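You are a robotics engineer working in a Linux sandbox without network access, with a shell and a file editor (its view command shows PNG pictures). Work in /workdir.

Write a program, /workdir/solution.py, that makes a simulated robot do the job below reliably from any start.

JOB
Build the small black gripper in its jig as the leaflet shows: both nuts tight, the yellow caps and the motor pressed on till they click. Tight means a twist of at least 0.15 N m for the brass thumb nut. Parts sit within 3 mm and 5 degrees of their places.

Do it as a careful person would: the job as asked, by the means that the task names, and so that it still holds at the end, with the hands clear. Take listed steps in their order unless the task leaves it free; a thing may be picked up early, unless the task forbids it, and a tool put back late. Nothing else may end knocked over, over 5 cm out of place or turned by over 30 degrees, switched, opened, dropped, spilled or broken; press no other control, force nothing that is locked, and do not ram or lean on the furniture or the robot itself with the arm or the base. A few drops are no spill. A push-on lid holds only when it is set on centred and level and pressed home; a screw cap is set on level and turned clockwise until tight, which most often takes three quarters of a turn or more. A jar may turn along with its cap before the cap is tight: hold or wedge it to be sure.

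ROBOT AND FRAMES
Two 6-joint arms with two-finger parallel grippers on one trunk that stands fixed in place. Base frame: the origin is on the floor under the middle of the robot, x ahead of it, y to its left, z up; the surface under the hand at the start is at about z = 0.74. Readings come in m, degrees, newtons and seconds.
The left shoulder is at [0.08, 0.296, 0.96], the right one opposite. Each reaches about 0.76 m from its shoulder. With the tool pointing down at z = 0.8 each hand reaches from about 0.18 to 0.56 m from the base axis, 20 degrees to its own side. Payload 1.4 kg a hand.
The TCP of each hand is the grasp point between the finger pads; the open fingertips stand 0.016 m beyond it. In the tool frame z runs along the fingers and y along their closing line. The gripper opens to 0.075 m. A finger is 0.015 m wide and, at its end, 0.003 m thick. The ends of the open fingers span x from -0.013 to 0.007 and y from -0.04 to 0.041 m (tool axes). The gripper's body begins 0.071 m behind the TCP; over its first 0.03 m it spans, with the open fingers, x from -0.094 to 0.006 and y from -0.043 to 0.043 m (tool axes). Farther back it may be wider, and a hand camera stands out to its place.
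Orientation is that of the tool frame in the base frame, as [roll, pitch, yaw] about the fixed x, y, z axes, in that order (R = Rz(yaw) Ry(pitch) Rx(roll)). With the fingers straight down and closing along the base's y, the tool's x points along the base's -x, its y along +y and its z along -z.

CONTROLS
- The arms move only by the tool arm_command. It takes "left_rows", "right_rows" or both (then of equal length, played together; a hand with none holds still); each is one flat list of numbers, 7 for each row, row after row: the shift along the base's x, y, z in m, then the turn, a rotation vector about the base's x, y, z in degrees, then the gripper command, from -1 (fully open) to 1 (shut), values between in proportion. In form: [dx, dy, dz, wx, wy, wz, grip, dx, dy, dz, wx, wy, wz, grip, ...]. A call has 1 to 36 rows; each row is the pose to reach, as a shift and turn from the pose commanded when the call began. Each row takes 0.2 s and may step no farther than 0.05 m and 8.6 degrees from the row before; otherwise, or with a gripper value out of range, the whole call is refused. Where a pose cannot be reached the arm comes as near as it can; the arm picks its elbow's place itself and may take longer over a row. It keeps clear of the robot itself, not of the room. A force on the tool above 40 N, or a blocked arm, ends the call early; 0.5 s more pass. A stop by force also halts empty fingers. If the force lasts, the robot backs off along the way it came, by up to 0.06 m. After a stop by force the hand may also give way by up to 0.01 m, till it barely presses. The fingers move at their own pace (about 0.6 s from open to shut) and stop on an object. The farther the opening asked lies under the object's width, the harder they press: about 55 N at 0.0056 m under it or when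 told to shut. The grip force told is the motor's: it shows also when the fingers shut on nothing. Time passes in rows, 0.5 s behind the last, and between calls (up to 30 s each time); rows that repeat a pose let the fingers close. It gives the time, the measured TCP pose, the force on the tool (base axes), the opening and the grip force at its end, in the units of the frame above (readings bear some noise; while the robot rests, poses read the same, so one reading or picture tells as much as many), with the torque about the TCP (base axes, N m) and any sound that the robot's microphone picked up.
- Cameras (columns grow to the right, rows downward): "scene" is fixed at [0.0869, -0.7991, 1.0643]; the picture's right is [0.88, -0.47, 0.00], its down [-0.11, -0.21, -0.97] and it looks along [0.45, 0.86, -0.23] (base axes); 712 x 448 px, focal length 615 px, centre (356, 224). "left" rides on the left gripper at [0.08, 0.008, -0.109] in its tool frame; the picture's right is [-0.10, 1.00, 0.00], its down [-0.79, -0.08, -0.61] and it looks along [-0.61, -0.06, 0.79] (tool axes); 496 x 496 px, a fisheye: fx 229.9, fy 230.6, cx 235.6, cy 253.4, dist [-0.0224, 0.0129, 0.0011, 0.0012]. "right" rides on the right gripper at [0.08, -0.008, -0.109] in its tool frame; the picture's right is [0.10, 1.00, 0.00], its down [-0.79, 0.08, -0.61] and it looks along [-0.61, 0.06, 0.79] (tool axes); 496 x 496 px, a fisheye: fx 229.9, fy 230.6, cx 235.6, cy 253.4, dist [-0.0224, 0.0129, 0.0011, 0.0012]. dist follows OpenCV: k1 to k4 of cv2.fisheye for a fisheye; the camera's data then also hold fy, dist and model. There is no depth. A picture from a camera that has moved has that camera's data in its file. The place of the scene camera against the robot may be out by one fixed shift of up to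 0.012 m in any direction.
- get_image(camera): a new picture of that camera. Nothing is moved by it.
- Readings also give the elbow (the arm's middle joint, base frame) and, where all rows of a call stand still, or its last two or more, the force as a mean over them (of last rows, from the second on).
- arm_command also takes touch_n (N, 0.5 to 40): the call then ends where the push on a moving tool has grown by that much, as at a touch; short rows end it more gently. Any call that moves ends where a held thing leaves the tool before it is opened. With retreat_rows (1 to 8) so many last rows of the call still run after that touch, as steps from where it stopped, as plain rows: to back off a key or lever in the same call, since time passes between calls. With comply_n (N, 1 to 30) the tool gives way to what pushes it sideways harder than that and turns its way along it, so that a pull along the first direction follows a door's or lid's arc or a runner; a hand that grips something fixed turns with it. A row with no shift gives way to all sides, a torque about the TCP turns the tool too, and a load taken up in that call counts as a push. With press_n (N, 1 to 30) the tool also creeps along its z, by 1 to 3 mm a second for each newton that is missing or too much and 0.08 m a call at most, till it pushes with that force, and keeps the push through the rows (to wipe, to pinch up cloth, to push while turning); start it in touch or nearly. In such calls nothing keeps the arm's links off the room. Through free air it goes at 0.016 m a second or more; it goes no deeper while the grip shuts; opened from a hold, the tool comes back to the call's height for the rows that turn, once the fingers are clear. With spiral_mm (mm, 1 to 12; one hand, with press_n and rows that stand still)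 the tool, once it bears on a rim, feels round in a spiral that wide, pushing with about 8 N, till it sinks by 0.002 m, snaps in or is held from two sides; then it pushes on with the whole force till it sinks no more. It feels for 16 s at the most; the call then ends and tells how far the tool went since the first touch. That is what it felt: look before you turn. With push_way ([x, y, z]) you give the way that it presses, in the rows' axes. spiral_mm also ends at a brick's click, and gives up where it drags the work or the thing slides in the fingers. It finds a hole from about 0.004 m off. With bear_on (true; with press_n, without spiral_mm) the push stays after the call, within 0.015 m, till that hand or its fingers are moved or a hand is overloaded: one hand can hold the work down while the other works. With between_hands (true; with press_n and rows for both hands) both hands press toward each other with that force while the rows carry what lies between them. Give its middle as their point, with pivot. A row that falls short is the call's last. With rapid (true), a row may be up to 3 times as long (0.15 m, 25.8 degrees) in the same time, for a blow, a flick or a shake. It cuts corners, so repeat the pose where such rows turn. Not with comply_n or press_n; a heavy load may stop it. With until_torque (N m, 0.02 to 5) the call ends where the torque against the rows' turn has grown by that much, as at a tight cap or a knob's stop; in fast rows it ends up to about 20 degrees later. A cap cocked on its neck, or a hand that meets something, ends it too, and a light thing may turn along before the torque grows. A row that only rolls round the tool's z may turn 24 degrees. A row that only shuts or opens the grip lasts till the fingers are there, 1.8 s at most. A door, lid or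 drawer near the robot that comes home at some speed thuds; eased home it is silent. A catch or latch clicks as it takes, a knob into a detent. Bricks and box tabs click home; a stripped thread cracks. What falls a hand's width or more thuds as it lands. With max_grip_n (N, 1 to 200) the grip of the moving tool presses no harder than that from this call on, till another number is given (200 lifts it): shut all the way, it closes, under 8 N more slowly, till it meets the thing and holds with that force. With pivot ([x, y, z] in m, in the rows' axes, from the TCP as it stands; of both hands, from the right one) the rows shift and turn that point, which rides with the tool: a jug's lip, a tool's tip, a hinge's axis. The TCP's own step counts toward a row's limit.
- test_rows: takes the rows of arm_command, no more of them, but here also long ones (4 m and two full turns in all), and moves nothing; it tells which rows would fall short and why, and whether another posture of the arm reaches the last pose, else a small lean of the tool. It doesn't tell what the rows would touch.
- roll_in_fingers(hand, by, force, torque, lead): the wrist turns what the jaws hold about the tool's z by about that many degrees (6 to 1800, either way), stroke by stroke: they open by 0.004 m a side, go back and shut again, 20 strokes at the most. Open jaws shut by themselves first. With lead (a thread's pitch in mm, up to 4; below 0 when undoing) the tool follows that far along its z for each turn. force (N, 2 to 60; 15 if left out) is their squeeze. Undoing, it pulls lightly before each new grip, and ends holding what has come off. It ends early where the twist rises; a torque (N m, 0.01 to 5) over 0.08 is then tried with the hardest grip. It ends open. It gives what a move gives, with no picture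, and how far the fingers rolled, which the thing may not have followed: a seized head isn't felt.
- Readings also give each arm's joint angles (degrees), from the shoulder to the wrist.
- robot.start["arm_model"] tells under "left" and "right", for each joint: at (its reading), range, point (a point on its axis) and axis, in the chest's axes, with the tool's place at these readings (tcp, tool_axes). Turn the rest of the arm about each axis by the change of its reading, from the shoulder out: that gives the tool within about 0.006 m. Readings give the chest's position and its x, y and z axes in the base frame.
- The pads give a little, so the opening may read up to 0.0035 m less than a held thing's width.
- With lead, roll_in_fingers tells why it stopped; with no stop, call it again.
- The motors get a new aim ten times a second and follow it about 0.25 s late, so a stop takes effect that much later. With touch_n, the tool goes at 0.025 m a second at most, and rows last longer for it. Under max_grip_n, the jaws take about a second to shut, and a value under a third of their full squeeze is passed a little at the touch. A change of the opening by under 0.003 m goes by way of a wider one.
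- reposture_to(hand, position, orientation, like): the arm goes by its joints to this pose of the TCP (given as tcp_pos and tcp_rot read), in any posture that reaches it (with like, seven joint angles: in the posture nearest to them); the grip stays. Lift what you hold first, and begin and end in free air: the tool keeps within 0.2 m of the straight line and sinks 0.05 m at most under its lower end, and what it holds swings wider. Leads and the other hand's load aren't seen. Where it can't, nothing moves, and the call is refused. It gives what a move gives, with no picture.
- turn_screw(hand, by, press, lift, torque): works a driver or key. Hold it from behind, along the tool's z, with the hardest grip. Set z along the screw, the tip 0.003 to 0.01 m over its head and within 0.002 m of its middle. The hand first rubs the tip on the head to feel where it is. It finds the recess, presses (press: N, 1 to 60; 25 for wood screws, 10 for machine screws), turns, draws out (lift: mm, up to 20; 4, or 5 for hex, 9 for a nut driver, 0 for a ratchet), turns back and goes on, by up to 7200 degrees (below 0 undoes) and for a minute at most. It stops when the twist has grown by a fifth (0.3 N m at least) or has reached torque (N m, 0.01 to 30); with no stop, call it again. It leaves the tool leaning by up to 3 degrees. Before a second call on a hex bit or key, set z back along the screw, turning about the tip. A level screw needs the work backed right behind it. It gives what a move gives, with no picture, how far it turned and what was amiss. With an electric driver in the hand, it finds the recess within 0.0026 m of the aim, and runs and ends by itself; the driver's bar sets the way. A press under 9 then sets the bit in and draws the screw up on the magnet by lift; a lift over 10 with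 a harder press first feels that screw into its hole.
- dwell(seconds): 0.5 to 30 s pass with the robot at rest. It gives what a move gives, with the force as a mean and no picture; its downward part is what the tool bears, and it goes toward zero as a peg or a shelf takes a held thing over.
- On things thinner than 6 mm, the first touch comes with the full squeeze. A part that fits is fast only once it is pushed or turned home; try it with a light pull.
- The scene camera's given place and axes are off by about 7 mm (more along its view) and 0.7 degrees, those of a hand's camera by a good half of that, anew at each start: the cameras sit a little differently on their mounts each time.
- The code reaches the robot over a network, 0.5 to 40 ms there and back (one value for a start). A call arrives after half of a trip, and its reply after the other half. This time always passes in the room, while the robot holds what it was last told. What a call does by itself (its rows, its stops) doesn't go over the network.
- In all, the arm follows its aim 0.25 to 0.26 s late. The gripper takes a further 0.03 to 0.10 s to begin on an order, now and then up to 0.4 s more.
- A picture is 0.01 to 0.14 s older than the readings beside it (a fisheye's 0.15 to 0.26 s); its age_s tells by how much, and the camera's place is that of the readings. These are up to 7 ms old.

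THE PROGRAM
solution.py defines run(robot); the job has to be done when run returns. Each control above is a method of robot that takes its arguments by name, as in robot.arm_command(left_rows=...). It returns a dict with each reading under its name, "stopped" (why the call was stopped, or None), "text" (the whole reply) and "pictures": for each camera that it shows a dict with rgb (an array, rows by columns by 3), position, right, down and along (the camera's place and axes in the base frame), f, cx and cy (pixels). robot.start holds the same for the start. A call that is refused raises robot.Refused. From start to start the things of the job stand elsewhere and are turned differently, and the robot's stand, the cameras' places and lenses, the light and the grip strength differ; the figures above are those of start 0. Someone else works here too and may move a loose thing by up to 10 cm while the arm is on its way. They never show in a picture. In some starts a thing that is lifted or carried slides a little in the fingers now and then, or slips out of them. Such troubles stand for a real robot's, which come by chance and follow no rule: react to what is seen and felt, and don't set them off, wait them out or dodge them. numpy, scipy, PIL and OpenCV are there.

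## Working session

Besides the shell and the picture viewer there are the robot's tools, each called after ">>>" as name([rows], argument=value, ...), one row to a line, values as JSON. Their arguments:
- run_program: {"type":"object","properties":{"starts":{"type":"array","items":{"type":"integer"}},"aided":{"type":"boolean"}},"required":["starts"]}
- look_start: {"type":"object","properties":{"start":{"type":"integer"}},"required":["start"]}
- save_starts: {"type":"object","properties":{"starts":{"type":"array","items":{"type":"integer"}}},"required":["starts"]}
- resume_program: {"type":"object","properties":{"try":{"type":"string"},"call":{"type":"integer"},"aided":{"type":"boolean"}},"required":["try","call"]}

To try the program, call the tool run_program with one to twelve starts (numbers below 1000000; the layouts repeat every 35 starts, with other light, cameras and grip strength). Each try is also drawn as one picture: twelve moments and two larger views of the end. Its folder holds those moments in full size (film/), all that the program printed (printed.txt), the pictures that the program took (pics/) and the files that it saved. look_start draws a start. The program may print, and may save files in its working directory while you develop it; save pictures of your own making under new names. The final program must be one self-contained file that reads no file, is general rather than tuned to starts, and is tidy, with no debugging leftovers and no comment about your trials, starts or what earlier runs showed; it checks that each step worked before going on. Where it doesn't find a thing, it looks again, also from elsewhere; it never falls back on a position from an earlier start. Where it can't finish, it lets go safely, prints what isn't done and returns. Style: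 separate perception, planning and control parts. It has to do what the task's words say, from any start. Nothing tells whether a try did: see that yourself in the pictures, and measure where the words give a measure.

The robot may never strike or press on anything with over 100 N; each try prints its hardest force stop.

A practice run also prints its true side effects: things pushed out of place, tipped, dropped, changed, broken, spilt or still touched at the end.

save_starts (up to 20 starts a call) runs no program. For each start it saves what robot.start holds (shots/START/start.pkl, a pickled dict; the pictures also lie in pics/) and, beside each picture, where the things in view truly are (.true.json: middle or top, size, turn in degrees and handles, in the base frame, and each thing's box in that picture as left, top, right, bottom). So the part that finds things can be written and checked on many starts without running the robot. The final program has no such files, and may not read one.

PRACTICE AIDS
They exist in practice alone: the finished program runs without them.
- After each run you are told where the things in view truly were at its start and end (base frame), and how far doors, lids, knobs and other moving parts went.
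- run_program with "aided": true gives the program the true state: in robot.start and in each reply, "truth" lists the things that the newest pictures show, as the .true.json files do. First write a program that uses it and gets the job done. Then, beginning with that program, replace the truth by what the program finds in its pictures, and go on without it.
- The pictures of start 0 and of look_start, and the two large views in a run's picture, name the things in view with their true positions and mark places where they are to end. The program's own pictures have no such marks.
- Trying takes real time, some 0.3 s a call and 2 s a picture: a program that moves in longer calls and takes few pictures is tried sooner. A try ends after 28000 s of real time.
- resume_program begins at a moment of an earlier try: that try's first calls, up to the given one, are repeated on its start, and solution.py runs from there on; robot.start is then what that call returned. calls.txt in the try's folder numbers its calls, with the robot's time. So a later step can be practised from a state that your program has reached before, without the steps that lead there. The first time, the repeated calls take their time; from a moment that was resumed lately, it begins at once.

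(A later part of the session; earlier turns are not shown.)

```bash
cd /workdir && cat src/n_builder.py | head -560
```

```text
# ======================================================================================
# Control: doing the job
# ======================================================================================

TIGHT_TWIST = 0.38
FAINT_SCORE, CLEAR_SCORE = 0.3, 0.4
FREE_TURNS, MOST_TURNS = 4.5, 10
MOST_ATTEMPTS, MOST_RESEATS, MOST_PECKS = 20, 3, 15


class Hunch:
    """How likely a seat lies off where it was seen: ahead, aside, and turned (all in mm)."""

    def __init__(self, spread):
        self.offsets = lattice(*[(4 * size, 0.5) if size > 0.1 else None for size in spread])
        self.belief = (1 + length(self.offsets / spread) ** 2 / 4) ** -3.5

    def best(self):
        return self.offsets[self.belief.argmax()]

    def rule_out(self, offset):
        self.belief *= 1 - 0.8 * np.exp(-0.5 * length((self.offsets - offset) / (1.3, 1.0, 1.0)) ** 2)


class Load:
    """A part in a hand: where it sits in the fingers, and where against the hand's reckoned pose."""

    def __init__(self, transfer, in_hand, doubt):
        part, grasp = transfer.part, transfer.grasp
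        self.part, self.grasp, self.hand, self.doubt = part, grasp, grasp.hand, doubt
        self.refuge = part.place if part.on_table else transfer.goal
        self.pivot = pose(PAD_POINT, tool_rotation(0, grasp.tilt).T)
        settled = self.slip(in_hand) * (1, 0, 1, 0, 1, grasp.round)
        self.in_hand = self.reckoned = self.pivot @ nudged(np.eye(4), settled) @ inverse(grasp.tool @ self.pivot)

    def slip(self, in_hand):
        """How the part sits against the plan: ahead, aside and up, and turned about these."""
        return difference(inverse(self.pivot) @ in_hand @ self.grasp.tool @ self.pivot, np.eye(4))

    def seen_in(self, view, ahead, up, pitch):
        """The part's pose in the hand as the view shows it, and its score, given how far off it may be (mm, degrees)."""
        hand = view.camera @ inverse(view.arm.mount())
        yaw = 0.01 if self.part.kind.period == 0 else 4 if self.grasp.round else 0.8
        spread = np.array([ahead, 0.5, up, 0.4, pitch, yaw]) * UNITS
        seen = fit_thing(view, Freedom(Thing(self.part.kind, hand @ self.in_hand), spread, hand @ self.pivot))
        return inverse(hand) @ seen.place, seen.score

    def watch(self, view):
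        """The part's pose in the hand after a carry, in which it may have slid."""
        slid, slid_score = self.seen_in(view, 1.5, 4, 3)
        held, held_score = self.seen_in(view, 1.2, self.doubt, 1.3)
        DEBUG("held", self.slip(held) / U, held_score, self.slip(slid) / U, slid_score)
        pixels = [view.project(apply(inverse(view.arm.mount()) @ place, self.part.kind.shape.middle)) for place in (slid, held)]
        if slid_score < held_score + 0.08 or length(pixels[0] - pixels[1]) < 3.5:
            return held
        DEBUG("NOTE", "slid")
        self.in_hand, self.doubt = slid, 1.5
        return slid

    def tool_for(self, place, height):
        return raised(place, height) @ inverse(self.reckoned)


class Builder:
    """Keeps track of where everything is, and works through the leaflet."""

    def __init__(self, robot):
        self.rig = Rig(robot)
        self.arms = self.rig.arms
        self.jig, self.table, self.surroundings = None, None, None
        self.loose, self.lost, self.built, self.load = [], [], {}, None

    def things(self, without=None):
        return [thing for thing in (self.jig, *self.built.values(), *self.loose) if thing is not without]

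    def terrain(self, without=None):
        return Terrain(self.surroundings, self.things(without))

    def missing(self):
        """How many more parts of each kind the job needs than are known."""
        return collections.Counter(step.kind for step in STEPS.values()) - collections.Counter(thing.kind.upright for thing in self.things())

    def look_round(self, variant):
        views = []
        for poses in survey_poses(self.arms, variant):
            self.rig.follow({hand: [tool] for hand, tool in poses.items()})
            views += [self.rig.look(hand) for hand in HANDS]
        return views

    def survey(self):
        """Finds the jig, the arms' errors, the parts, and whatever else stands on the table."""
        rig, views, close_ups = self.rig, [], []
        for variant in range(3):
            views += self.look_round(variant)
            place = calibrate(self.arms, views)
            if place is not None:
                break
        else:
            raise GivenUp("the jig is nowhere to be seen")
        self.jig = Thing(JIG, place)
        for hand, arm in self.arms.items():
            rig.follow({OTHER[hand]: [rest_pose(self.arms[OTHER[hand]])]})
            for tool in calibration_poses(arm, self.jig):
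                rig.follow({hand: [tool]})
                close_ups.append(rig.look(hand))
        refined = calibrate(self.arms, views + close_ups, place)
        self.jig.place = place if refined is None else refined
        self.loose = find_parts(views, WHOLE_TABLE, self.missing(), [self.jig])
        self.table, self.surroundings = survey_surroundings(views, Terrain.COARSE, self.things())

    def limb(self, hand):
        return cKDTree(limb_points(self.arms[hand], self.rig.tool(hand)))

    def travel(self, hand, goal, load=None):
        """Moves the hand to the goal by a free way."""
        rig, terrain = self.rig, self.terrain(load and load.part)
        points = hand_points(round(max(rig.grip[hand], rig.opening(hand)) / MM))
        if load:
            points = np.vstack([points, apply(load.in_hand, load.part.kind.shape.sole[::3])])
        route = plan_route(self.arms[hand], terrain, rig.tool(hand), goal, points, self.limb(OTHER[hand]))
        if not route:
            raise Setback("there is no free way")
        rig.lag[hand] = np.zeros(6)
        rig.follow({hand: route}, 0.7 if load else 1.0)

    def park(self, hand):
        rest = rest_pose(self.arms[hand])
        self.rig.grip[hand] = FULL_OPENING
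        if length(self.rig.tool(hand)[:3, 3] - rest[:3, 3]) > 0.02:
            self.travel(hand, rest)

    def look_from(self, hand, tools):
        """Yields a view from each of the poses to which there is a free way."""
        self.park(OTHER[hand])
        self.rig.grip[hand] = FULL_OPENING
        for tool in tools:
            try:
                self.travel(hand, tool)
            except Setback:
                continue
            yield self.rig.look(hand)

    def nearest_hand(self, point):
        return min(HANDS, key=lambda hand: length(point - self.arms[hand].base))

    def search_views(self, kind, views, grid):
        """Seeks in the views a part that may lie on any of its sides, and makes sure of it from nearby."""
        for found in find_parts(views, grid, dict.fromkeys(sides_of(kind), 1), self.things()):
            if self.table[Terrain.COARSE.cells(found.middle)]:
                hand = self.nearest_hand(found.middle)
                close_ups = list(self.look_from(hand, close_up_poses(self.arms[hand], found.middle)))
                part = fit_any_side(found, nearest_views(views + close_ups, found.middle, 3) or views[:1])
                DEBUG("search", found.score, part.middle / MM, part.score, part.kind.rest[2, :3], TRUE(part))
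                if part.score > 0.33:
                    self.loose.append(part)
                    return

    def search_near(self, part):
        """Looks for a lost part round the place where it last was."""
        hand = self.nearest_hand(part.middle)
        views = list(self.look_from(hand, search_poses(self.arms[hand], part.middle)))
        self.search_views(part.kind.upright, views, Grid.around(part.middle, 0.2))

    def search_table(self, variant, kind):
        """Looks for all loose parts anew, and with special care for one of the kind."""
        for hand in HANDS:
            self.park(hand)
        views, self.loose = self.look_round(variant), []
        self.loose = find_parts(views, WHOLE_TABLE, self.missing(), self.things())
        if not any(part.kind is kind and part.score > FAINT_SCORE for part in self.loose):
            self.loose = [part for part in self.loose if part.kind is not kind]
            self.search_views(kind, views, WHOLE_TABLE)
        self.table, self.surroundings = survey_surroundings(views, Terrain.COARSE, self.things())
        DEBUG("NOTE", "resurvey", len(self.missing()))

    def touch_table(self, hand, tool):
        """Lowers the finger tips from just above the pose until they touch. Returns the height that they read."""
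        for depth in (4 * MM, 9 * MM):
            error = self.rig.ease(hand, raised(tool, -depth), 0.08)
            DEBUG("touch", error / U)
            if error[2] < -2.5 * MM:
                break
        self.rig.relax(hand)
        return apply(self.rig.tool(hand), FINGER_TIP)[:, 2].min()

    def reach_on_table(self, part, grasp):
        """Brings the fingers round a part on the table. Returns its pose, and how sure its height is (mm)."""
        rig, hand = self.rig, grasp.hand
        view, can_touch = rig.look(hand), grasp.tilt <= FLATTEST_TILT
        seen = find_again(part, view, self.things(part), 0.7 * MM if can_touch else 3 * MM)
        change = difference(seen.place, part.place)
        DEBUG("hover", (change / U)[[0, 1, 2, 5]], seen.score)
        if seen.score < FAINT_SCORE:
            raise Lost("the part is no longer where it was")
        place = part.place = seen.place
        if length(change[:2]) > 12 * MM or abs(change[5]) > 20 * DEG:
            raise Moved("the part lies otherwise than it did")
        terrain, lowest = self.terrain(), raised(place @ grasp.tool, -grasp.level)
        openings = [opening for opening in (grasp.opening(ROOMY), grasp.opening(2 * ROOMY)) if can_touch
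                    and (grasp.level < 4 * MM or terrain.clearance(lowest[None], hand_points(round(opening / MM)))[0] > 1)]
        rig.grip[hand] = openings[0] if openings else grasp.opening(ROOMY)
        target = lowest if openings else place @ grasp.tool
        for height, speed, learn in ((0.022, 0.3, 0.6), (0.008, 0.12, 0.4)):
            rig.ease(hand, raised(target, height), speed, learn)
        if openings:
            floor = self.touch_table(hand, target)
            place = fit_level(part.kind, raised(place, floor - place[2, 3]), [view], 4 * MM, 0.05 * MM, 0.1).place
            DEBUG("floor", (floor - TABLE) / MM, difference(place @ grasp.tool, rig.tool(hand)) / U)
        if grasp.level:
            rig.settle(hand, place @ grasp.tool)
        elif length(difference(place @ grasp.tool, rig.tool(hand))[:2]) > 2.5 * MM:
            rig.ease(hand, raised(place @ grasp.tool, 0.006), 0.08, 0.5)
            place = raised(place, self.touch_table(hand, place @ grasp.tool) - place[2, 3])
        return place, 0.4 if openings else 1.5

    def reach_on_work(self, part, grasp):
        """Brings the fingers round a part that rests on other things. Returns as reach_on_table does."""
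        rig, hand = self.rig, grasp.hand
        view, others = rig.look(hand), [self.jig, *self.built.values()]
        fit_work(view, self.jig, [], [part, *others])
        seen = fit_thing(view, Freedom(part, np.array([1, 1, 1, 2, 2, 2]) * UNITS), others)
        DEBUG("perched", difference(seen.place, part.place) / U, seen.score, TRUE(seen))
        if seen.score < FAINT_SCORE:
            raise Lost("the part is no longer where it was")
        place = view.reckoned_camera() @ inverse(view.camera) @ seen.place
        rig.grip[hand] = grasp.opening(CRAMPED)
        rig.ease(hand, raised(place @ grasp.tool, 0.03), 0.3, 0.6)
        for height in (0.018, 0):
            rig.settle(hand, raised(place @ grasp.tool, height))
        return place, 1.5

    def pick(self, transfer):
        rig, part, grasp, hand = self.rig, transfer.part, transfer.grasp, transfer.grasp.hand
        part.place = transfer.source
        self.park(OTHER[hand])
        rig.grip[hand] = FULL_OPENING
        self.travel(hand, raised(part.place @ grasp.tool, HOVER))
        place, doubt = self.reach_on_table(part, grasp) if part.on_table else self.reach_on_work(part, grasp)
        rig.set_grip(hand, 0.0)
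        if not grasp.width - 3 * MM < rig.opening(hand) < grasp.span + 1.5 * MM:
            DEBUG("shut", rig.opening(hand) / MM)
            self.let_go(hand, min(rig.opening(hand) + RELEASE, FULL_OPENING))
            raise Lost("the fingers missed the part")
        load = self.load = Load(transfer, inverse(rig.tool(hand)) @ place, doubt)
        before = load.slip(load.in_hand)  # dev
        load.in_hand, _ = load.seen_in(rig.look(hand), 1.5, doubt, 0.5)
        load.reckoned = load.in_hand
        DEBUG("shut", rig.opening(hand) / MM, before / U, load.slip(load.in_hand) / U, _, TRUE(Thing(part.kind, rig.tool(hand) @ load.in_hand)))
        if part.on_table:
            rig.ease(hand, raised(place @ grasp.tool, HOVER), 0.3)
        else:
            self.draw_off(hand)
        return load

    def find_seat(self, step, view, hidden_by=()):
        labels = sorted({"body", *(base for base, _ in step.anchors)} & set(self.built))
        bases = fit_work(view, self.jig, [self.built[label] for label in labels], [*self.built.values(), *hidden_by])
        return seat_on(step, self.jig, dict(zip(labels, bases)))

    def inspect(self, step, load):
        """Looks where the part is in the hand, and the hand against the work. Returns the seat."""
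        view, tool = self.rig.look(load.hand), self.rig.tool(load.hand)
        in_hand = load.watch(view)
        seat = self.find_seat(step, view, [Thing(step.kind, tool @ in_hand)])
        load.reckoned = inverse(tool) @ view.camera @ inverse(view.arm.mount()) @ in_hand
        DEBUG("watch", load.slip(in_hand) / U, TRUE(Thing(step.kind, tool @ in_hand)), "seat", (difference(inverse(self.jig.place) @ seat, step.seat) / U)[[0, 1, 5]], "cam", difference(tool @ load.reckoned, tool @ in_hand)[:3] / MM)
        return seat

    def set_down(self, load, place):
        self.travel(load.hand, load.tool_for(place, HOVER), load)
        self.lower(load, place)

    def lower(self, load, place):
        rig, hand = self.rig, load.hand
        rig.ease(hand, load.tool_for(place, 0.012), 0.25, 0.6)
        rig.ease(hand, load.tool_for(place, -0.004), 0.08)
        DEBUG("set", self.gap(load, place) / U, rig.opening(hand) / MM)
        self.let_go(hand, load.grasp.opening(RELEASE))
        load.part.place = place

    def let_go(self, hand, opening):
        """Opens the fingers with the arm at ease, and lifts them clear."""
        rig = self.rig
        rig.relax(hand)
        self.load, start = None, rig.tool(hand)
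        rig.set_grip(hand, opening)
        rig.lift(hand, start, 0.015, 0.1)
        rig.lift(hand, start, HOVER, 0.3)

    def gap(self, load, goal):
        """How far the held part is from the goal."""
        return difference(self.rig.tool(load.hand) @ load.reckoned, goal)

    def stir(self, load, goal, height, force, radius, turn, rows):
        """Lowers the part to the height and pushes with the force, while working it round in a spiral."""
        rig, hand = self.rig, load.hand
        swells, phases = np.r_[np.linspace(0.15, 1, rows - 2), 0.5, 0][:, None], 0.95 * np.arange(rows)
        ways = np.c_[np.cos(phases), np.sin(phases), np.zeros(rows)]
        steps = swells * np.c_[radius * ways, turn * np.sin(0.6 * phases)[:, None] * UP]
        aims = rig.aim_for(hand, np.array([load.tool_for(nudged(goal, step), height) for step in steps]))
        forces = force * np.minimum(np.arange(1, rows + 1) / 3, 1)[:, None] * (0.5 * np.minimum(swells * radius / (2 * MM), 1) * ways - UP)
        strain = self.arms[hand].strain(rig.joints[hand], goal[:3, 3], forces)
        rig.play({hand: np.vstack([rig.paced(hand, aims[-1:], 0.05), aims + strain])})
        DEBUG("stir", height / MM, force, radius / MM, self.gap(load, goal) / U)
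        return self.gap(load, goal)[2]

    def feel_on(self, step, load, turn):
        """Pecks at the seat until the part goes over its pins, with a new look now and then. Returns the seat as felt."""
        rig, hand, rim = self.rig, load.hand, step.kind.shape.radius
        goal, bite = self.inspect(step, load) @ turn, step.depth - (4 * MM if step.depth > 10 * MM else 3 * MM)
        keyed = step.kind.period >= np.pi
        hunch = Hunch((1.5 + 1.5 * (load.grasp.tilt > 42 * DEG), 1.1 if step.kind is PAD else 0.8, 0.6 if keyed else 0.1))
        axes = rot_z(yaw_of(rig.tool(hand) @ load.pivot))
        for count in range(MOST_PECKS):
            offset = hunch.best()
            shift = np.r_[axes[:, :2] @ offset[:2], 0, 0, offset[2] / rim] * MM
            if count:
                rig.ease(hand, load.tool_for(nudged(goal, shift), step.depth + 0.018), 0.12)
            rig.ease(hand, load.tool_for(nudged(goal, shift), step.depth + 0.009), 0.07, 0.3 if count else 0.5)
            if count % 5 == 0:
                goal = self.inspect(step, load) @ turn
            rig.ease(hand, load.tool_for(nudged(goal, shift), step.depth + 0.003), 0.04)
            height = self.stir(load, nudged(goal, shift), bite, 1.5, 1.5 * MM, 0.7 * MM / rim * keyed, 9)
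            DEBUG("peck", offset, (axes.T @ self.gap(load, goal)[:3]) / MM)
            if height < bite:
                return nudged(goal, self.gap(load, goal) * (1, 1, 0, 0, 0, keyed))
            hunch.rule_out(offset)
        raise Setback("the part does not go on")

    def push_home(self, step, load, goal):
        """Works the part down its pins. Returns whether it has arrived."""
        clicks = step.kind in (CAP, MOTOR)
        for force in (1.5, 3, 5, 8):
            if clicks and self.rig.has_heard("snap"):
                break
            turn = 1.5 * MM / step.kind.shape.radius if force > 2 else 0
            height = self.stir(load, nudged(goal, self.gap(load, goal) * (0.7, 0.7, 0, 0, 0, 0.7)), -MM, force, MM, turn, 10)
            if not clicks and height < 2 * MM:
                break
        return self.rig.has_heard("snap") if clicks else height < 4.5 * MM

    def draw_off(self, hand):
        """Lifts the held part gently off whatever it has gone over."""
        rig = self.rig
        rig.relax(hand)
        start = rig.tool(hand)
        rig.lift(hand, start, 0.02, 0.04)
        rig.lift(hand, start, HOVER, 0.2)

    def insert(self, step, load, drawn):
        """Sets the held part on at its drawn seat and lets it go."""
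        rig, hand = self.rig, load.hand
        self.travel(hand, load.tool_for(drawn, HOVER), load)
        rig.ease(hand, load.tool_for(drawn, step.depth + 0.018), 0.2, 0.6)
        rig.heard.clear()
        felt = self.feel_on(step, load, inverse(self.jig.place @ step.seat) @ drawn)
        if not self.push_home(step, load, felt):
            raise Setback("the part does not go down")
        if step.kind is NUT:
            self.start_thread(load, felt)
        elif step.kind is PAD:
            self.stir(load, drawn, MM, 0.0, MM, 0, 8)  # takes the finger to the middle of its play
        self.let_go(hand, load.grasp.opening(RELEASE))
        load.part.place = drawn

    def check_seat(self, step, part, hand):
        """Looks at a part that has been set on, and notes where it is. Returns whether it sits right.

        Where it does not show, it is looked at from other sides too.
        """
        turn = inverse(self.jig.place @ step.seat) @ part.place
        for view in itertools.chain([self.rig.look(hand)], self.look_from(hand, close_up_poses(self.arms[hand], part.middle))):
            seat = self.find_seat(step, view, [part]) @ turn
            seen, right = fit_seated(view, part.kind, seat, [self.jig, *self.built.values()])
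            DEBUG("seated", difference(seen.place, seat) / U, seen.score, right, TRUE(Thing(step.kind, seat)))
            if right or seen.score > CLEAR_SCORE:
                break
        part.place, part.score = seen.place, seen.score
        return right

    def swing(self, grasp, places, force=0.0):
        """Carries the hand round with the nut's poses, bearing down with the force. Returns the twist on it."""
        hand, axis = grasp.hand, places[0][:3, 3]
        arm = self.arms[hand]
        aims = [joints + arm.strain(joints, axis, -force * UP) for joints in arm.joints_for(places @ grasp.tool)]
        self.rig.play({hand: self.rig.paced(hand, aims, 1.1)})
        return self.rig.twist(hand, axis)

    def start_thread(self, load, goal):
        """Gives the nut a first turn before it is let go."""
        felt = pose((self.rig.tool(load.hand) @ inverse(load.grasp.tool))[:3, 3])
        for places in free_strokes(self.arms, self.terrain(load.part), load.grasp, felt):
            turns = np.array([wrapped(yaw_of(goal) - yaw_of(place)) for place in places])
            if ((turns > 0) & (turns < 15 * DEG)).any():
                self.swing(load.grasp, places[(turns > 0) & (turns < 45 * DEG)], 1.5)

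    def stroke(self, grasp, places, pace):
        """Turns the nut through the poses, so many at a time. Returns whether it has become tight."""
        rig, hand = self.rig, grasp.hand
        done, twist = 1, 0.0
        seen = []  # dev
        rig.set_grip(hand, 0.0)
        try:
            if abs(rig.opening(hand) - grasp.width) > 4 * MM:
                raise Setback("the fingers missed the nut")
            while done < len(places) and twist < TIGHT_TWIST:
                count = 1 if twist > TIGHT_TWIST / 2 else pace
                twist = self.swing(grasp, places[done:done + count], 1.0)
                seen.append(round(twist * 100))  # dev
                done += count
            DEBUG("turn", *seen, rig.opening(hand) / MM, (difference(rig.tool(hand) @ inverse(grasp.tool), places[0]) / U)[:3])
        finally:
            rig.set_grip(hand, grasp.opening(NUT_SPARE))
        return twist >= TIGHT_TWIST

    def reach_nut(self, step, part):
        """Brings the open fingers round a nut on its stud. Returns the grasp, and the nut's poses in a stroke."""
        rig, halfway = self.rig, pose(-THREAD / 2 * UP)
        grasp, places = plan_stroke(self.arms, self.terrain(part), self.jig.place @ step.seat @ halfway)
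        if len(places) < 7:
            raise GivenUp("there is no room to turn the nut")
        hand, middle = grasp.hand, len(places) // 2
        DEBUG("stroke", hand, grasp.tilt / DEG, len(places) * 7 - 7)
        self.park(OTHER[hand])
        rig.grip[hand] = FULL_OPENING
        self.travel(hand, raised(places[middle] @ grasp.tool, HOVER))
        view = rig.look(hand)
        seat = self.find_seat(step, view, [part])
        places[:, :3, 3] = (view.reckoned_camera() @ inverse(view.camera) @ seat @ halfway)[:3, 3]
        rig.grip[hand] = grasp.opening(NUT_SPARE)
        for height, speed in ((0.025, 0.3), (0, 0.12)):
            rig.ease(hand, raised(places[middle] @ grasp.tool, height), speed)
        self.swing(grasp, places[middle::-1])
        return grasp, places

    def screw_down(self, step, part):
        """Runs the nut down stroke by stroke, feeling for the twist more often as it nears the cover.

        Returns whether the nut is tight and down.
        """
        turns = 0.0
        for _ in range(3):
            try:
                grasp, places = self.reach_nut(step, part)
                while turns < MOST_TURNS and not self.stroke(grasp, places, 7 if turns < FREE_TURNS else 2):
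                    turns += (len(places) - 1) * STROKE_STEP / (2 * np.pi)
                    self.swing(grasp, places[::-1])
            except Setback as setback:
                self.note(step, setback)
                continue
            finally:
                self.lift_hands()
            if turns >= MOST_TURNS:
                break
            DEBUG("NOTE", "tight %.1f" % turns)
            part.place = raised(self.jig.place @ step.seat, -THREAD)
            if self.check_seat(step, part, grasp.hand) or turns > FREE_TURNS:
                return True
        if 1 < turns < MOST_TURNS:
            raise GivenUp("the nut does not run down")
        return False

    def lift_hands(self):
        for hand in HANDS:
            if self.rig.tool(hand)[2, 3] < TABLE + 0.09:
                self.draw_off(hand)

    def recover(self):
        """Clears up after a setback: lifts the hands, and puts down what is held."""
        self.lift_hands()
        if self.load:
            self.set_down(self.load, self.load.refuge)

    def lose(self, part):
        """Notes that a part has to be looked for; one that fell is sought under the hand."""
        if self.load:
            part.place, self.load = flat_pose(*self.rig.tool(self.load.hand)[:2, 3], TABLE), None
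        if part in self.loose:
            self.loose.remove(part)
            self.lost.append(part)

    def choose_transfer(self, step, failed, surveys):
        """The next carry for the step. Parts that are lost or out of reach are looked for first."""
        while self.lost:
            self.search_near(self.lost.pop())
        while True:
            parts = [part for part in self.loose if part.kind.upright is step.kind]
            transfers = [plan_transfer(self.arms, self.terrain(part), self.table, part, self.jig.place @ step.seat, failed)
                         for part in [part for part in parts if not part.on_table] or parts]
            if any(transfers):
                return min(filter(None, transfers), key=lambda transfer: transfer.cost)
            if not surveys:
                raise GivenUp(f"there is no {step.kind.name} " + ("within reach" if parts else "to be seen"))
            self.search_table(surveys.pop(), step.kind)

    def carry(self, step, transfer):
        """Makes the transfer. Returns whether the part has gone on at its seat."""
        DEBUG("==", step.label, transfer.grasp.hand, transfer.grasp.width / MM, transfer.grasp.tilt / DEG, transfer.final, transfer.cost)
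        load = self.pick(transfer)
        if transfer.final:
            self.insert(step, load, transfer.goal)
        else:
            self.set_down(load, transfer.goal)
            if not transfer.part.on_table:
                self.lose(transfer.part)  # it has been turned over, and settles in its own way
        return transfer.final

    def finish(self, step, transfer, last_chance):
        """Checks a part that has gone on, and tightens it if it is a nut. Returns whether it may stay."""
        part = transfer.part
        if step.kind in (CAP, MOTOR):
            return True
        right = self.check_seat(step, part, transfer.grasp.hand)
        if step.kind is NUT and self.screw_down(step, part):
            return True
        if not right and part.score <= CLEAR_SCORE:
            raise Lost("the part has not stayed in its seat")
        return step.kind is not NUT and (right or last_chance)

    @staticmethod
    def note(step, setback):
        print(f"{step.label}: {setback}")
        DEBUG("setback", setback)

    def do_step(self, step):
        """Brings a part to the step's seat, and tries again after setbacks."""
        failed, surveys, seatings, transfer, upset = [], [0, 2, 1], 0, None, False
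        for _ in range(MOST_ATTEMPTS):
            try:
                if upset:
                    self.recover()
                upset, transfer = False, self.choose_transfer(step, failed, surveys)
                if self.carry(step, transfer):
                    seatings += 1
                    if self.finish(step, transfer, seatings > MOST_RESEATS):
                        break
                    DEBUG("NOTE", "reseat")
            except Setback as setback:
                self.note(step, setback)
                upset = True
                if isinstance(setback, Lost):
                    self.lose(transfer.part)
                    SAVE(self, "lost", step.label)
                elif not isinstance(setback, Moved):
                    failed.append(transfer and transfer.grasp)
        else:
            raise GivenUp("too many attempts have failed")
        self.loose.remove(transfer.part)
        self.built[step.label] = Thing(step.kind, raised(self.jig.place @ step.seat, -THREAD if step.kind is NUT else 0))

    def withdraw(self):
        """Puts down what is held, if need be right where it is, and takes both hands clear."""
        with contextlib.suppress(Setback):
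            self.recover()
        with contextlib.suppress(Setback):
            if self.load:
                place = self.rig.tool(self.load.hand) @ self.load.reckoned
                self.lower(self.load, raised(place, self.terrain(self.load.part).level_under(self.load.part.kind, place) - place[2, 3]))
        for hand in HANDS:
            with contextlib.suppress(Setback):
```

```bash
cd /workdir && sed -n 560,580p src/n_builder.py; cat src/i_grasps.py src/j_routes.py src/h_terrain.py
```

```text
            with contextlib.suppress(Setback):
                self.park(hand)


def run(robot):
    cv2.setNumThreads(1)
    builder = Builder(robot)
    try:
        builder.survey()
        for step in STEPS.values():
            builder.do_step(step)
        print("The gripper is built.")
    except (GivenUp, Setback) as reason:
        print(f"Stopped, because {reason}. Not done:", ", ".join(label for label in STEPS if label not in builder.built))
    if builder.table is not None:
        builder.withdraw()
# ======================================================================================
# Planning: the leaflet's steps, and grasps that take a part to its seat
# ======================================================================================


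class Step:
    """A part's seat in the jig (mm, degrees), and how far it goes down over its pins.

    The anchors are what it has to meet, each as the label of an earlier step and a point.
    """

    def __init__(self, label, kind, at, level, yaw, depth, anchors):
        self.label, self.kind, self.depth = label, kind, depth * MM
        self.seat = flat_pose(*np.multiply(at, MM), level * MM, yaw * DEG)
        self.anchors = [(base, np.r_[point, level] * MM) for base, point in anchors]


def leaflet_steps():
    sides = {"left": np.array([-1, 1]), "right": np.array([1, 1])}
    knuckle, joint = GEAR_PIN + LINK_ARM, IDLER_PIN + LINK_ARM
    steps = [Step("body", BODY, (0, 0), 0, 0, 5, [("jig", (0, 0))])]
    for name, kinds, at in (("gear link", (BRASS_LINK, STEEL_LINK), GEAR_PIN), ("idler link", (IDLER, IDLER), IDLER_PIN)):
        steps += [Step(f"{side} {name}", kind, at * flip, 8, 90 + (LINK_ANGLE - 90) * flip[0], 12.5,
                       [("body", at * flip)] * 9 + [("jig", (at + LINK_ARM) * flip)])
                  for (side, flip), kind in zip(sides.items(), kinds)]
    steps += [Step("sensor", SENSOR, SENSOR_SEAT, 8, 0, 6, [("body", SENSOR_SEAT)]),
              Step("pinion", PINION, PINION_PIN, 8, 0, 7, [("body", PINION_PIN)])]
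    steps += [Step(f"{side} finger", kind, knuckle * flip, 16.3, 0, 15.5,
                   [(f"{side} gear link", knuckle * flip), (f"{side} idler link", joint * flip)])
              for (side, flip), kind in zip(sides.items(), (LEFT_FINGER, RIGHT_FINGER))]
    steps += [Step(f"{side} {name} cap", CAP, at * flip, 24.5, 0, 7.3, [(f"{side} {name} link", at * flip)])
              for side, flip in sides.items() for name, at in (("idler", joint), ("gear", knuckle))]
    steps += [Step(f"{side} pad", PAD, (knuckle + FINGER_TAB) * flip, 23.3, 0, 18, [(f"{side} finger", (knuckle + FINGER_TAB) * flip)])
              for side, flip in sides.items()]
    steps += [Step("cover", COVER, (0, 0), 17, 0, 17, [("body", STUD * flip) for flip in sides.values()])]
    steps += [Step(f"{side} nut", NUT, STUD * flip, 29, 0, 6, [("body", STUD * flip)]) for side, flip in sides.items()]
    return {step.label: step for step in steps + [Step("motor", MOTOR, PINION_PIN, 17.8, 0, 12, [("body", PINION_PIN)])]}


STEPS = leaflet_steps()


def seat_on(step, jig, bases):
    """The step's seat, moved along with the parts that it rests on."""
    drawn = np.array([point for _, point in step.anchors])
    found = np.array([apply(inverse(jig.place) @ bases[base].place @ inverse(STEPS[base].seat), point) if base in bases else point
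                      for base, point in step.anchors])
    found[:, 2] = drawn[:, 2]
    turn = np.angle(complex(*(found[-1] - found[0])[:2]) * complex(*(drawn[-1] - drawn[0])[:2]).conjugate() + 1e-12)
    return jig.place @ pose(found.mean(0), rot_z(turn)) @ pose(-drawn.mean(0)) @ step.seat


def flats(at, heading, width, level=0, cost=0.0):
    """Holds on two parallel faces: place (mm), heading (degrees), width, finger tips' level, cost."""
    return [(at, heading + turn, width, level, cost) for turn in (0, 180)]


def all_round(at, width, level, cost=0.0, pitch=20, first=0):
    return [(at, heading, width, level, cost) for heading in np.arange(first, first + 360, pitch)]


def mirrored_holds(holds):
    return [((-x, y), 180 - heading, *rest) for (x, y), heading, *rest in holds]


WING_HOLDS = flats((28, -14), 0, 54) + flats((-28, -14), 0, 54)
PIN_HOLDS = all_round((42, 0), 5.8, 10.5, 1.6)
GEAR_LINK_HOLDS = flats((29, 0), 0, 13, 2.5, 0.3) + all_round((0, 0), 34.5, 0, 0, 22.5, 5.75) + PIN_HOLDS
FINGER_HOLDS = (flats((-4.2, 12), 109.1, 14.8) + flats((-18.1, 38), 125, 14, cost=0.4)
                + flats(FINGER_TAB, 90, 6, 11, 1.2) + flats(FINGER_TAB, 0, 22, 11, 1.5))
HOLDS = {
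    BODY: WING_HOLDS + flats((0, -53), 90, 29, 6) + flats((0, 22), 90, 34, cost=0.4),
    BRASS_LINK: GEAR_LINK_HOLDS,
    STEEL_LINK: GEAR_LINK_HOLDS,
    IDLER: flats((15, 0), 0, 13) + flats((22, 0), 0, 13, 2.5, 0.3) + flats((3, 0), 0, 13, cost=3) + PIN_HOLDS,
    SENSOR: [((0, 0), 0, 14, 0, 0), ((0, 0), 90, 24, 0, 0)],
    PINION: [((0, 0), heading, 8, 10.5, 0) for heading in (0, 18)] + [((0, 0), 0, 22.5, 0, 5)],
    LEFT_FINGER: mirrored_holds(FINGER_HOLDS),
    RIGHT_FINGER: FINGER_HOLDS,
    CAP: [((0, 0), 0, 13.6, 2, 0)],
    PAD: [((0, 0), 90, 15, 2, 0), ((0, 0), 0, 30, 2, 0.1), ((0, -8), 90, 15, 2, 3)],
    COVER: WING_HOLDS + flats((0, 22), 90, 34, cost=0.4) + flats((44, -14), 0, 54, cost=1.5) + flats((-44, -14), 0, 54, cost=1.5),
    NUT: [((0, 0), 0, 23.5, 3, 0)],
    MOTOR: [((0, 0), 0, 26.6, 22, 0)],
}
TILTS = np.array([-37, -30, -20, -10, 0, 10, 17, 24, 30, 35, 40, 45, 50]) * DEG
FAR_TILTS = np.array([52, 54, 55.5, 57, 60, 63]) * DEG
FLATTEST_TILT = 54 * DEG
CAMERA_LEVER = 0.163
HOVER = 0.05
STROKE_STEP = 7 * DEG
LAST_DROP = 0.5 * MM

# How much wider than a part the fingers open: to take it from the table, to take it from
# among other things, to let it go, and to turn freely round a nut.
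ROOMY, CRAMPED, RELEASE, NUT_SPARE = 14 * MM, 7 * MM, 6 * MM, 12 * MM


class Grasp:
    """A hand, and its tool's pose in the part's frame.

    A grasp that comes askew to the faces turns the part as it shuts, by an uncertain angle.
    One that leans beyond the flattest tilt has to hold the part higher up, or the hand's camera
    meets the table. Such awkward grasps only fetch a part from where no other reaches it.
    """

    def __init__(self, hand, hold, tilt, skew):
        at, heading, width, level, cost = hold
        self.hand, self.tilt, self.width = hand, tilt, width * MM
        self.level = max(level * MM, (tilt - FLATTEST_TILT) * CAMERA_LEVER)
        self.awkward = skew != 0 or tilt > TILTS[-1]
        self.round = width in (5.8, 8, 34.5)
        self.span = self.width + 0.5 * MM * abs(skew)
        self.cost = cost + 0.6 * ((tilt - 8 * DEG) / (40 * DEG)) ** 2 + max(tilt / DEG - 50, 0) + 0.15 * abs(skew)
        turn = tool_rotation((heading + skew) * DEG, tilt)
        pad = turn @ PAD_POINT
        lowest = (FINGER_TIP @ turn.T)[:, 2].min()
        self.tool = pose(np.r_[np.multiply(at, MM) - pad[:2], self.level - lowest], turn)

    def opening(self, spare):
        return min(self.span + spare, FULL_OPENING)

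    def suits(self, shape):
        """Whether enough of the part lies between the fingers, and the hand keeps clear of the rest."""
        between = apply(self.tool, PAD_POINT + np.linspace(-0.5, 0.5, 9)[:, None] * (0, self.width, 0))
        points = apply(self.tool, hand_points(round(self.opening(2 * MM) / MM)))
        clear = shape.height_at(points) <= np.maximum(points[:, 2], 0) + 0.5 * MM
        return clear.all() and shape.height_at(between).max() > self.level + 4 * MM


def holds_of(kind):
    """The holds on a part; on a toppled one, those of its holds that still close about level."""
    if kind in HOLDS:
        return HOLDS[kind]
    holds = set()
    for at, heading, width, level, _ in HOLDS[kind.upright]:
        across = rot_z(heading * DEG)[:, 1]
        top = kind.upright.shape.height_at((np.r_[at, 0] + np.linspace(-0.5, 0.5, 9)[:, None] * width * across) * MM).max()
        x, y, z = apply(kind.rest, np.r_[at, level / 2] * MM + top / 2 * UP) / MM
        across = kind.rest[:3, :3] @ across
        if abs(across[2]) < 0.5:
            holds.update(flats((x, y), round(np.arctan2(-across[0], across[1]) / DEG) % 180, width, max(z - 6.5, 0)))
    return sorted(holds)


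def turns_onto(kind, side):
    """Poses over a spot in which a toppled part, turned about the fingers' closing line, drops onto that side."""
    poses, most = [], TILTS[-1] - TILTS[0]
    for heading in {hold[1] % 180 for hold in holds_of(kind)}:
        ahead, aside, up = rot_z(-heading * DEG) @ kind.rest[:3, :3] @ side.rest[2, :3]
        if abs(aside) < 0.3 and up > -0.2:
            turn = rot_y(np.clip(np.arctan2(-ahead, up), -most, most)) @ rot_z(-heading * DEG)
            poses.append(pose(np.r_[-turn[:2] @ kind.shape.middle, 2 * MM - (kind.shape.points @ turn[2]).min()], turn))
    return poses


def righting_turns(kind):
    """The turns that bring a toppled part as near to upright as one carry can."""
    sides = sorted(sides_of(kind.upright), key=lambda side: tilt_of(side.rest))
    return next(filter(None, (turns_onto(kind, side) for side in sides if tilt_of(side.rest) < tilt_of(kind.rest) - 5 * DEG)), [])


@functools.lru_cache(maxsize=None)
def grasps_of(kind, awkward=False):
    tilts, skews = (np.r_[TILTS, FAR_TILTS], (0, -10, 10, -25, 25, -40, 40)) if awkward else (TILTS, (0,))
    grasps = (Grasp(*choice) for choice in itertools.product(HANDS, holds_of(kind), tilts, skews))
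    return [grasp for grasp in grasps if grasp.awkward == awkward and grasp.suits(kind.shape)]


def alike(kind, place):
    """All poses in which a part of the kind looks the same as at the place."""
    return [place @ flat_pose(0, 0, 0, yaw) for yaw in np.arange(0, 2 * np.pi - 1e-6, kind.period or 20 * DEG)]


def grasp_costs(arms, terrain, grasps, places, spare):
    """The cost of each grasp (columns) on the part at each place (rows); infinite if impossible."""
    tools = np.array(places)[:, None] @ np.array([grasp.tool for grasp in grasps])
    costs = np.full(tools.shape[:2], np.inf)
    for hand, opening in {(grasp.hand, grasp.opening(spare)) for grasp in grasps}:
        group = np.flatnonzero([(grasp.hand, grasp.opening(spare)) == (hand, opening) for grasp in grasps])
        leeway = np.minimum(arms[hand].leeway(tools[:, group]), arms[hand].leeway(pose(HOVER * UP) @ tools[:, group]))
        rows, columns = np.nonzero(leeway > 3 * DEG)
        clearance = terrain.clearance(tools[rows, group[columns]], hand_points(round(opening / MM)))
        costs[rows, group[columns]] = (np.array([np.inf, 1.0, 0.3, 0.0])[clearance]
                                       + np.maximum(1 - leeway[rows, columns] / (25 * DEG), 0) ** 2)
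    return costs + [grasp.cost for grasp in grasps]


def resting_spots(terrain, table, kind):
    """Poses at free spots across the table, over which a part's middle can be put down."""
    room, places = terrain.room(table), terrain.COARSE.places
    need, spots = kind.shape.radius + 8 * MM, []
    for wish in ((0.33, 0.0), (0.38, 0.17), (0.38, -0.17), (0.4, 0.33), (0.4, -0.33)):
        liking = np.where(room > need, np.minimum(room - need, 0.025) - 0.25 * length(places - wish), -np.inf)
        if liking.max() > -0.04:
            spots.append(places.reshape(-1, 2)[liking.argmax()])
    return [flat_pose(*spot, TABLE, yaw) for spot in spots for yaw in np.arange(0, kind.period or 1e-6, 30 * DEG)]


class Transfer:
    """One carry: the part, the grasp, the part's poses before and after, and the cost of the whole way."""

    def __init__(self, part, grasp, source, goal, final, cost):
        self.part, self.grasp, self.source, self.goal, self.final, self.cost = part, grasp, source, goal, final, cost


def plan_transfer(arms, terrain, table, part, seat, failed=()):
    """The first carry on the best way to the seat, by way of the table if need be; None if there is no way.

    A toppled part is turned over instead. The failed grasps are shunned.
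    """
    kind, grasps, spots = part.kind, grasps_of(part.kind), resting_spots(terrain, table, part.kind)
    upright = kind is kind.upright
    starts = alike(kind, raised(part.place, LAST_DROP + part.on_table * (TABLE - part.place[2, 3])))
    goals = alike(kind, raised(seat, LAST_DROP)) if upright else [spot @ turn for turn in righting_turns(kind) for spot in spots]
    if not goals or not grasps:
        return None
    stops, spares = [starts, goals], (ROOMY if part.on_table else CRAMPED, RELEASE)
    if grasp_costs(arms, terrain, grasps, starts, spares[0]).min() > 4:
        awkward = grasps_of(kind, True)
        grasps = grasps + list(itertools.compress(awkward, np.isfinite(grasp_costs(arms, terrain, awkward, starts, spares[0]).min(0))))
    penalties = [1.5 * failed.count(grasp) for grasp in grasps]
    tables = [grasp_costs(arms, terrain, grasps, places, spare) for places, spare in zip(stops, spares)]
    tables[1] = 2 * tables[1] + [np.inf if grasp.awkward else 2 * (grasp.tilt > 42 * DEG) for grasp in grasps]
    if not part.on_table or (tables[0].min(0) + tables[1].min(0)).min() > tables[0].min() + tables[1].min() + 1:
        stops += [alike(kind, spot @ pose(-kind.shape.middle * (1, 1, 0))) for spot in spots]
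        tables += [grasp_costs(arms, terrain, grasps, places, ROOMY) for places in stops[2:]]
    costs = np.array([table.min(0) for table in tables])
    carries = np.array([(row + costs + penalties).min(1) for row in costs]) + 1
    np.fill_diagonal(carries, np.inf)
    if not part.on_table:
        carries[0, 1] = np.inf
    to_go = np.where(np.arange(len(stops)) == 1, 0, np.inf)
    for _ in range(3):
        to_go = np.minimum(to_go, (carries + to_go).min(1))
    stop = (carries[0] + to_go).argmin()
    chosen, cost = (costs[0] + costs[stop] + penalties).argmin(), carries[0, stop] + to_go[stop]
    if cost == np.inf:
        return None
    source, goal = (stops[i][tables[i][:, chosen].argmin()] for i in (0, stop))
    return Transfer(part, grasps[chosen], raised(source, -LAST_DROP), raised(goal, -LAST_DROP * (stop == 1)), upright and stop == 1, cost)


def free_strokes(arms, terrain, grasp, seat):
    """The unbroken clockwise runs of poses through which the grasp can turn a nut at the seat."""
    places = np.array([flat_pose(*seat[:3, 3], yaw) for yaw in np.arange(30, -31, -1) * STROKE_STEP])
    runs, count = ndimage.label(grasp_costs(arms, terrain, [grasp], places, NUT_SPARE)[:, 0] < grasp.cost + 0.4)
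    return [places[runs == number] for number in range(1, count + 1)]


def plan_stroke(arms, terrain, seat):
    """The best grasp for running a nut down at the seat, and the nut's poses in one stroke."""
    choices = [(grasp, places[max(0, len(places) // 2 - 13):][:27])
               for grasp in grasps_of(NUT) for places in free_strokes(arms, terrain, grasp, seat)]
    return max(choices, key=lambda choice: len(choice[1]) - 6 * choice[0].cost, default=(None, []))


# ======================================================================================
# Planning: routes and viewpoints
# ======================================================================================


def rest_pose(arm):
    return arm.station(20 * DEG * OUTWARD[arm.hand], 0.27, 0.215, 12 * DEG)


def survey_poses(arms, variant):
    """Stations from which the two hands, side by side, see the whole table; each variant has others."""
    swing, inward = ((0, 0), (-17, 0.02), (17, 0.02))[variant % 3]
    stations = [(0.27, 40, 12), (0.27, 0, 12), (0.27, -40, 12), (0.46, -30, 20), (0.48, 0, 22), (0.46, 30, 20)]
    return [{hand: arm.station((bearing + swing) * DEG, reach + inward * np.sign(0.4 - reach), 0.215, tilt * DEG)
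             for hand, arm in arms.items()} for reach, bearing, tilt in stations]


def search_poses(arm, point):
    """Two stations from which a hand sees the table round the point."""
    reach = np.clip(length(point[:2] - arm.base[:2]) - 0.02, 0.27, 0.56)
    tilt, height = np.interp(reach, (0.48, 0.56), (20, 32)), np.interp(reach, (0.48, 0.56), (0.18, 0.15))
    return [arm.station(arm.bearing(point) + swing * DEG, reach, height, tilt * DEG) for swing in (-15, 15)]


def close_up_poses(arm, point):
    """Poses from which a hand sees the point from nearby, from either side as far as the arm allows."""
    poses = []
    for side in (-1, 1):
        tools = np.array([pose(point + 0.06 * UP, tool_rotation(arm.bearing(point) + side * turn * DEG, tilt * DEG))
                          for turn, tilt in ((65, 12), (45, 22), (35, 35), (25, 45))])
        poses += list(tools[arm.leeway(tools) > 8 * DEG][:1])
    return poses


def calibration_poses(arm, jig):
    """Views of the jig from nearby, with the wrist turned in various ways."""
    side, poses = OUTWARD[arm.hand], []
    offsets = lattice((0.135, 0.03), (0.21, 0.03), (0.02, 0.02)) + (-0.06, 0, 0.12)
    for turn, tilt, roll in ((0, 35, 0), (-45, 22, 15), (-60, 15, -15), (0, 10, 0), (60, 15, 15), (45, 22, -15)):
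        rotation = tool_rotation(arm.bearing(jig.middle) + turn * DEG * side, tilt * DEG, roll * DEG * side)
        tools = np.array([pose(jig.place[:3, 3] + offset, rotation) for offset in offsets])
        tools = tools[arm.leeway(tools) > 4 * DEG]
        if len(tools):
            rays = np.array([apply(inverse(tool @ arm.mount()), jig.middle) for tool in tools])
            poses.append(tools[np.argmin(length(unit(rays) - (0, -0.5, 0.86)) + 2 * length(rays))])
    return poses


def plan_route(arm, terrain, start, goal, points, other_limb):
    """Waypoints on which the points that ride with the tool pass clear of everything, or None."""
    def drawn_back(tool, back, up, aside=0):
        return pose(up * UP - rot_z(arm.bearing(tool[:3, 3])) @ (back, aside, 0)) @ tool

    def gap(tool):
        return other_limb.query(limb_points(arm, tool), distance_upper_bound=0.1)[0].min()

    def clear(corners, margins):
        if arm.leeway(np.array(corners[1:])).min() < 1.5 * DEG:
            return False
        joints = arm.joints_for(np.array(corners))
        path = np.vstack([np.linspace(a, b, int(abs(b - a).max() / DEG) + 2) for a, b in zip(joints, joints[1:])])
        tools = np.array([arm.tool(angles) for angles in path])
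        from_ends = np.minimum(*(abs(path - joints[end]).max(1) for end in (0, -1)))
        sunk = tools.copy()
        sunk[:, 2, 3] -= np.minimum(from_ends * 0.1, 12 * MM)
        return tools[:, 2, 3].min() > tools[[0, -1], 2, 3].min() - 0.02 \
            and (terrain.clearance(sunk, points) >= np.minimum(from_ends // (1.5 * DEG), margins)).all() \
            and all(gap(tool) > least_gap for tool in tools[::4])

    least_gap = min(0.03, 0.8 * gap(start))
    detours = [(0, 0), (0, 0.03), (0.03, 0.06), (0.08, 0.02), (0.08, 0.09), (0.15, 0.15), (0.03, 0.06, 0.07), (0.03, 0.06, -0.07)]
    vias = [[drawn_back(tool, *detour) for tool, detour in zip((start, goal), pair) if any(detour)]
            for pair in sorted(itertools.product(detours, repeat=2), key=lambda pair: np.abs(np.concatenate(pair)).sum())]
    return next((via + [goal] for margins in (3, 1) for via in vias + [[rest_pose(arm)]] if clear([start, *via, goal], margins)), None)


# ======================================================================================
# Planning: what stands in a hand's way
# ======================================================================================

FINGER_TIP = np.array([(FINGER_FRONT, 0, 16 * MM), (-4 * MM, 0, 16 * MM)])
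PAD_POINT = np.array([1.5 * MM, 0, 12 * MM])
SPARE_ROOM = 9 * MM


@functools.lru_cache(maxsize=None)
def hand_points(opening_mm):
    """Points on the fingers, and with some room to spare on the gripper's body and its camera."""
    points = []
    for z in np.array([16, 14, 12, 9, 6, 2, -2, -7, -12, -19, -27, -37, -48]) * MM:
        back, inner, outer = (np.interp(-z, -FINGER_SECTIONS[:, 0], FINGER_SECTIONS[:, i]) for i in (1, 2, 3))
        across = [side * (opening_mm * MM / 2 + y) for side in (-1, 1) for y in (inner, outer)]
        points += itertools.product(np.linspace(back, FINGER_FRONT, min(8, int(2 + (FINGER_FRONT - back) / (5 * MM)))), across, [z])
    points += itertools.product(np.linspace(-0.1, 0.014, 5), np.linspace(-0.068, 0.068, 9), [-0.05])
    points += itertools.product((-0.1, 0.014), np.linspace(-0.068, 0.068, 9), [-0.072, -0.095])
    points += itertools.product((-0.085, -0.044, -0.003), (-0.04, 0, 0.04), np.linspace(-0.25, -0.12, 6))
    points += itertools.product((0.04, 0.062, 0.08, 0.098), (-0.026, 0, 0.026), (-0.125, -0.097))
    return np.array(points, np.float32)


class Terrain:
    """The heights of all that is on the table in millimetres, widened by several margins."""

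    GRID = Grid((0.1, -0.8), (0.95, 0.8), MM)
    COARSE = Grid((0.102, -0.798), (0.95, 0.8), 5 * MM)
    MARGINS = (1, 3, 5)

    def __init__(self, surroundings, things):
        heights = np.clip(surroundings / MM, 0, 255).astype(np.uint8)
        self.heights = cv2.resize(heights, self.GRID.shape[::-1], interpolation=cv2.INTER_NEAREST)
        x, y = self.GRID.axes
        self.heights[np.ix_(x < PEDESTAL_FRONT, abs(y) < PEDESTAL_SIDE)] = PEDESTAL_HEIGHT / MM
        for thing in things:
            points = apply(thing.place, thing.kind.shape.roof)
            np.maximum.at(self.heights, self.GRID.cells(points), np.clip((points[:, 2] - TABLE) / MM, 1, 255).astype(np.uint8))
        self.layers = [cv2.dilate(self.heights, cv2.getStructuringElement(cv2.MORPH_ELLIPSE, (2 * margin + 1,) * 2))
                       for margin in self.MARGINS]

    def clearance(self, tools, points):
        """For each pose of the tool, how many of the margins its points keep; 0 is a collision."""
        places = points @ np.float32(np.swapaxes(tools[:, :3, :3], 1, 2)) + np.float32(tools[:, None, :3, 3])
        cells, heights = self.GRID.cells(places), (places[..., 2] - TABLE) / MM
        return sum((layer[cells] <= np.maximum(heights, 0) + 0.5).all(1) & (heights.min(1) > -SPARE_ROOM / MM) for layer in self.layers)

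    def level_under(self, kind, place):
        """The height at which a part would come to rest if it were lowered from the place."""
        return TABLE + self.heights[self.GRID.cells(apply(place, kind.shape.sole))].max() * MM

    def room(self, table):
        """For each coarse cell, how far it is to the next thing or to the table's edge."""
        taken = cv2.dilate(self.heights, np.ones((5, 5)))[2::5, 2::5] > 0
        return ndimage.distance_transform_edt(table & ~taken) * self.COARSE.cell


def limb_points(arm, tool):
    """A rough cloud of points on the hand and the forearm."""
    swing, shoulder, elbow, wrist, *_ = arm.backward(tool)
    upper = arm.base + rot_z(swing) @ (SHOULDER_OUT + UPPER_ARM * np.sin(shoulder), 0, UPPER_ARM * np.cos(shoulder))
    lower = apply(tool, -FLANGE)
    middle = lower - rot_z(swing) @ rot_y(shoulder + elbow + wrist) @ (0, 0, WRIST)
    spine = np.vstack([np.linspace(upper, middle, 7), lower, apply(tool, (-0.044, 0, -0.13))])
    return np.vstack([apply(tool, hand_points(70)[::3]), (spine[:, None] + 0.045 * np.r_[np.eye(3), -np.eye(3)]).reshape(-1, 3)])
```

```bash
cd /workdir && dev/tl 032_start30 250 520 | grep -v "stir\|held" | head -120
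```

```text
255 shut 23.00 .50
260 watch [.3 .1 -1.1 0 -1.5 .1] seat [.1 -.2 0] cam [.6 -1.1 .3]
263 watch [.6 0 -1.0 -.1 2.4 .4] seat [.2 -.1 0] cam [.5 -.8 .1]
265 peck [0 0 0] [.7 .1 -1.0]
272 seated [.1 .3 -.5 0 -.3 -.5] .78 True 
273 == pinion left 8.00 24.00 True 1.29
277 hover [.9 .6 -.2 -.3] .56
288 shut 7.40 .50
293 watch [-1.9 -.2 1.0 0 .6 .6] seat [.3 -.1 0] cam [-.3 .5 .8]
296 watch [-1.7 -.2 .9 0 .2 1.0] seat [.3 -.2 0] cam [-.6 -.5 .6]
298 peck [0 0 0] [1.9 1.6 8.8]
302 peck [-1.0 0 0] [1.1 1.0 9.1]
306 peck [1.5 0 0] [3.2 2.1 9.2]
310 peck [-2.0 0 0] [1.6 2.7 8.9]
314 peck [.5 -1.0 0] [1.1 .2 8.9]
318 watch [-1.7 -.2 .9 -.1 .1 .5] seat [.4 0 0] cam [-.5 -.2 .4]
320 peck [.5 1.0 0] [2.0 2.2 9.0]
324 peck [3.0 0 0] [4.2 1.5 8.7]
328 peck [-2.0 1.0 0] [-1.2 .3 .9]
335 seated [-.6 -.8 -.2 -.6 .2 -1.0] .61 True 
336 == left finger left 14.80 24.00 True 1.79
339 hover [-.7 2.2 -.4 .1] .68
346 shut 14.00 .56
351 watch [-.4 -.3 -.4 -.4 .1 -.7] seat [-.1 .3 -.8] cam [.4 -.3 .4]
354 watch [-.4 -.4 -.4 -.5 .1 -.6] seat [0 .2 -.8] cam [.2 -.4 .4]
356 peck [0 0 0] [0 0 4.0]
363 seated [1.7 -.6 -1.6 .1 .2 -1.0] .52 True 
364 == right finger right 14.80 17.00 True 1.09
368 hover [-1.0 -1.1 -.4 -.1] .67
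375 shut 14.00 .55
380 watch [-.9 .1 .1 .1 0 .4] seat [-.3 .6 1.3] cam [.4 0 .1]
383 watch [-1.7 -.1 0 0 -.9 .5] seat [-.3 .4 .8] cam [.1 0 -.1]
385 peck [0 0 0] [-1.6 -.2 4.1]
392 seated [2.8 1.3 -1.3 -1.0 .1 -1.4] .54 True 
393 == left idler cap left 13.60 24.00 True 1.29
397 hover [1.1 .3 .2 0] .69
406 shut 12.90 .58
411 watch [-.3 -.1 -.7 -.1 .8 0] seat [.1 -.5 0] cam [-.1 -.1 .9]
414 watch [-.3 -.2 -.7 -.1 .6 0] seat [0 -.7 0] cam [-.4 -.4 .9]
416 [t=678] heard: snap
416 peck [0 0 0] [.2 .8 .1]
420 == left gear cap left 13.60 17.00 True 1.11
423 hover [.1 0 .2 0] .67
434 shut 12.50 .70
439 watch [1.4 -.3 .5 .1 1.0 0] seat [0 -.4 0] cam [.1 .3 .7]
442 watch [1.2 -.3 .5 0 1.6 0] seat [0 -.4 0] cam [-.2 -.6 .8]
444 [t=715] heard: snap
444 peck [0 0 0] [-.2 -.1 .2]
448 == right idler cap right 13.60 17.00 True 1.10
452 hover [0 -.6 .4 0] .65
461 shut 12.50 .69
466 watch [.5 -.3 -.6 0 1.7 0] seat [.6 -2.1 0] cam [.3 -.2 .4]
469 watch [.6 -.1 -.7 .1 1.4 0] seat [-.9 .3 0] cam [-.1 .5 .4]
471 peck [0 0 0] [-1.5 -.5 2.2]
475 setback the part does not go down
485 == right idler cap right 13.60 24.00 True 1.29
488 hover [-.9 -.6 .2 0] .67
497 shut 12.90 .68
502 watch [1.0 0 0 0 1.6 0] seat [-1.4 -.5 0] cam [0 0 .6]
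505 watch [1.2 .1 0 0 1.5 0] seat [-1.1 .2 0] cam [-.1 -.1 .4]
507 peck [0 0 0] [-.5 -1.7 1.8]
511 setback the part does not go down
```

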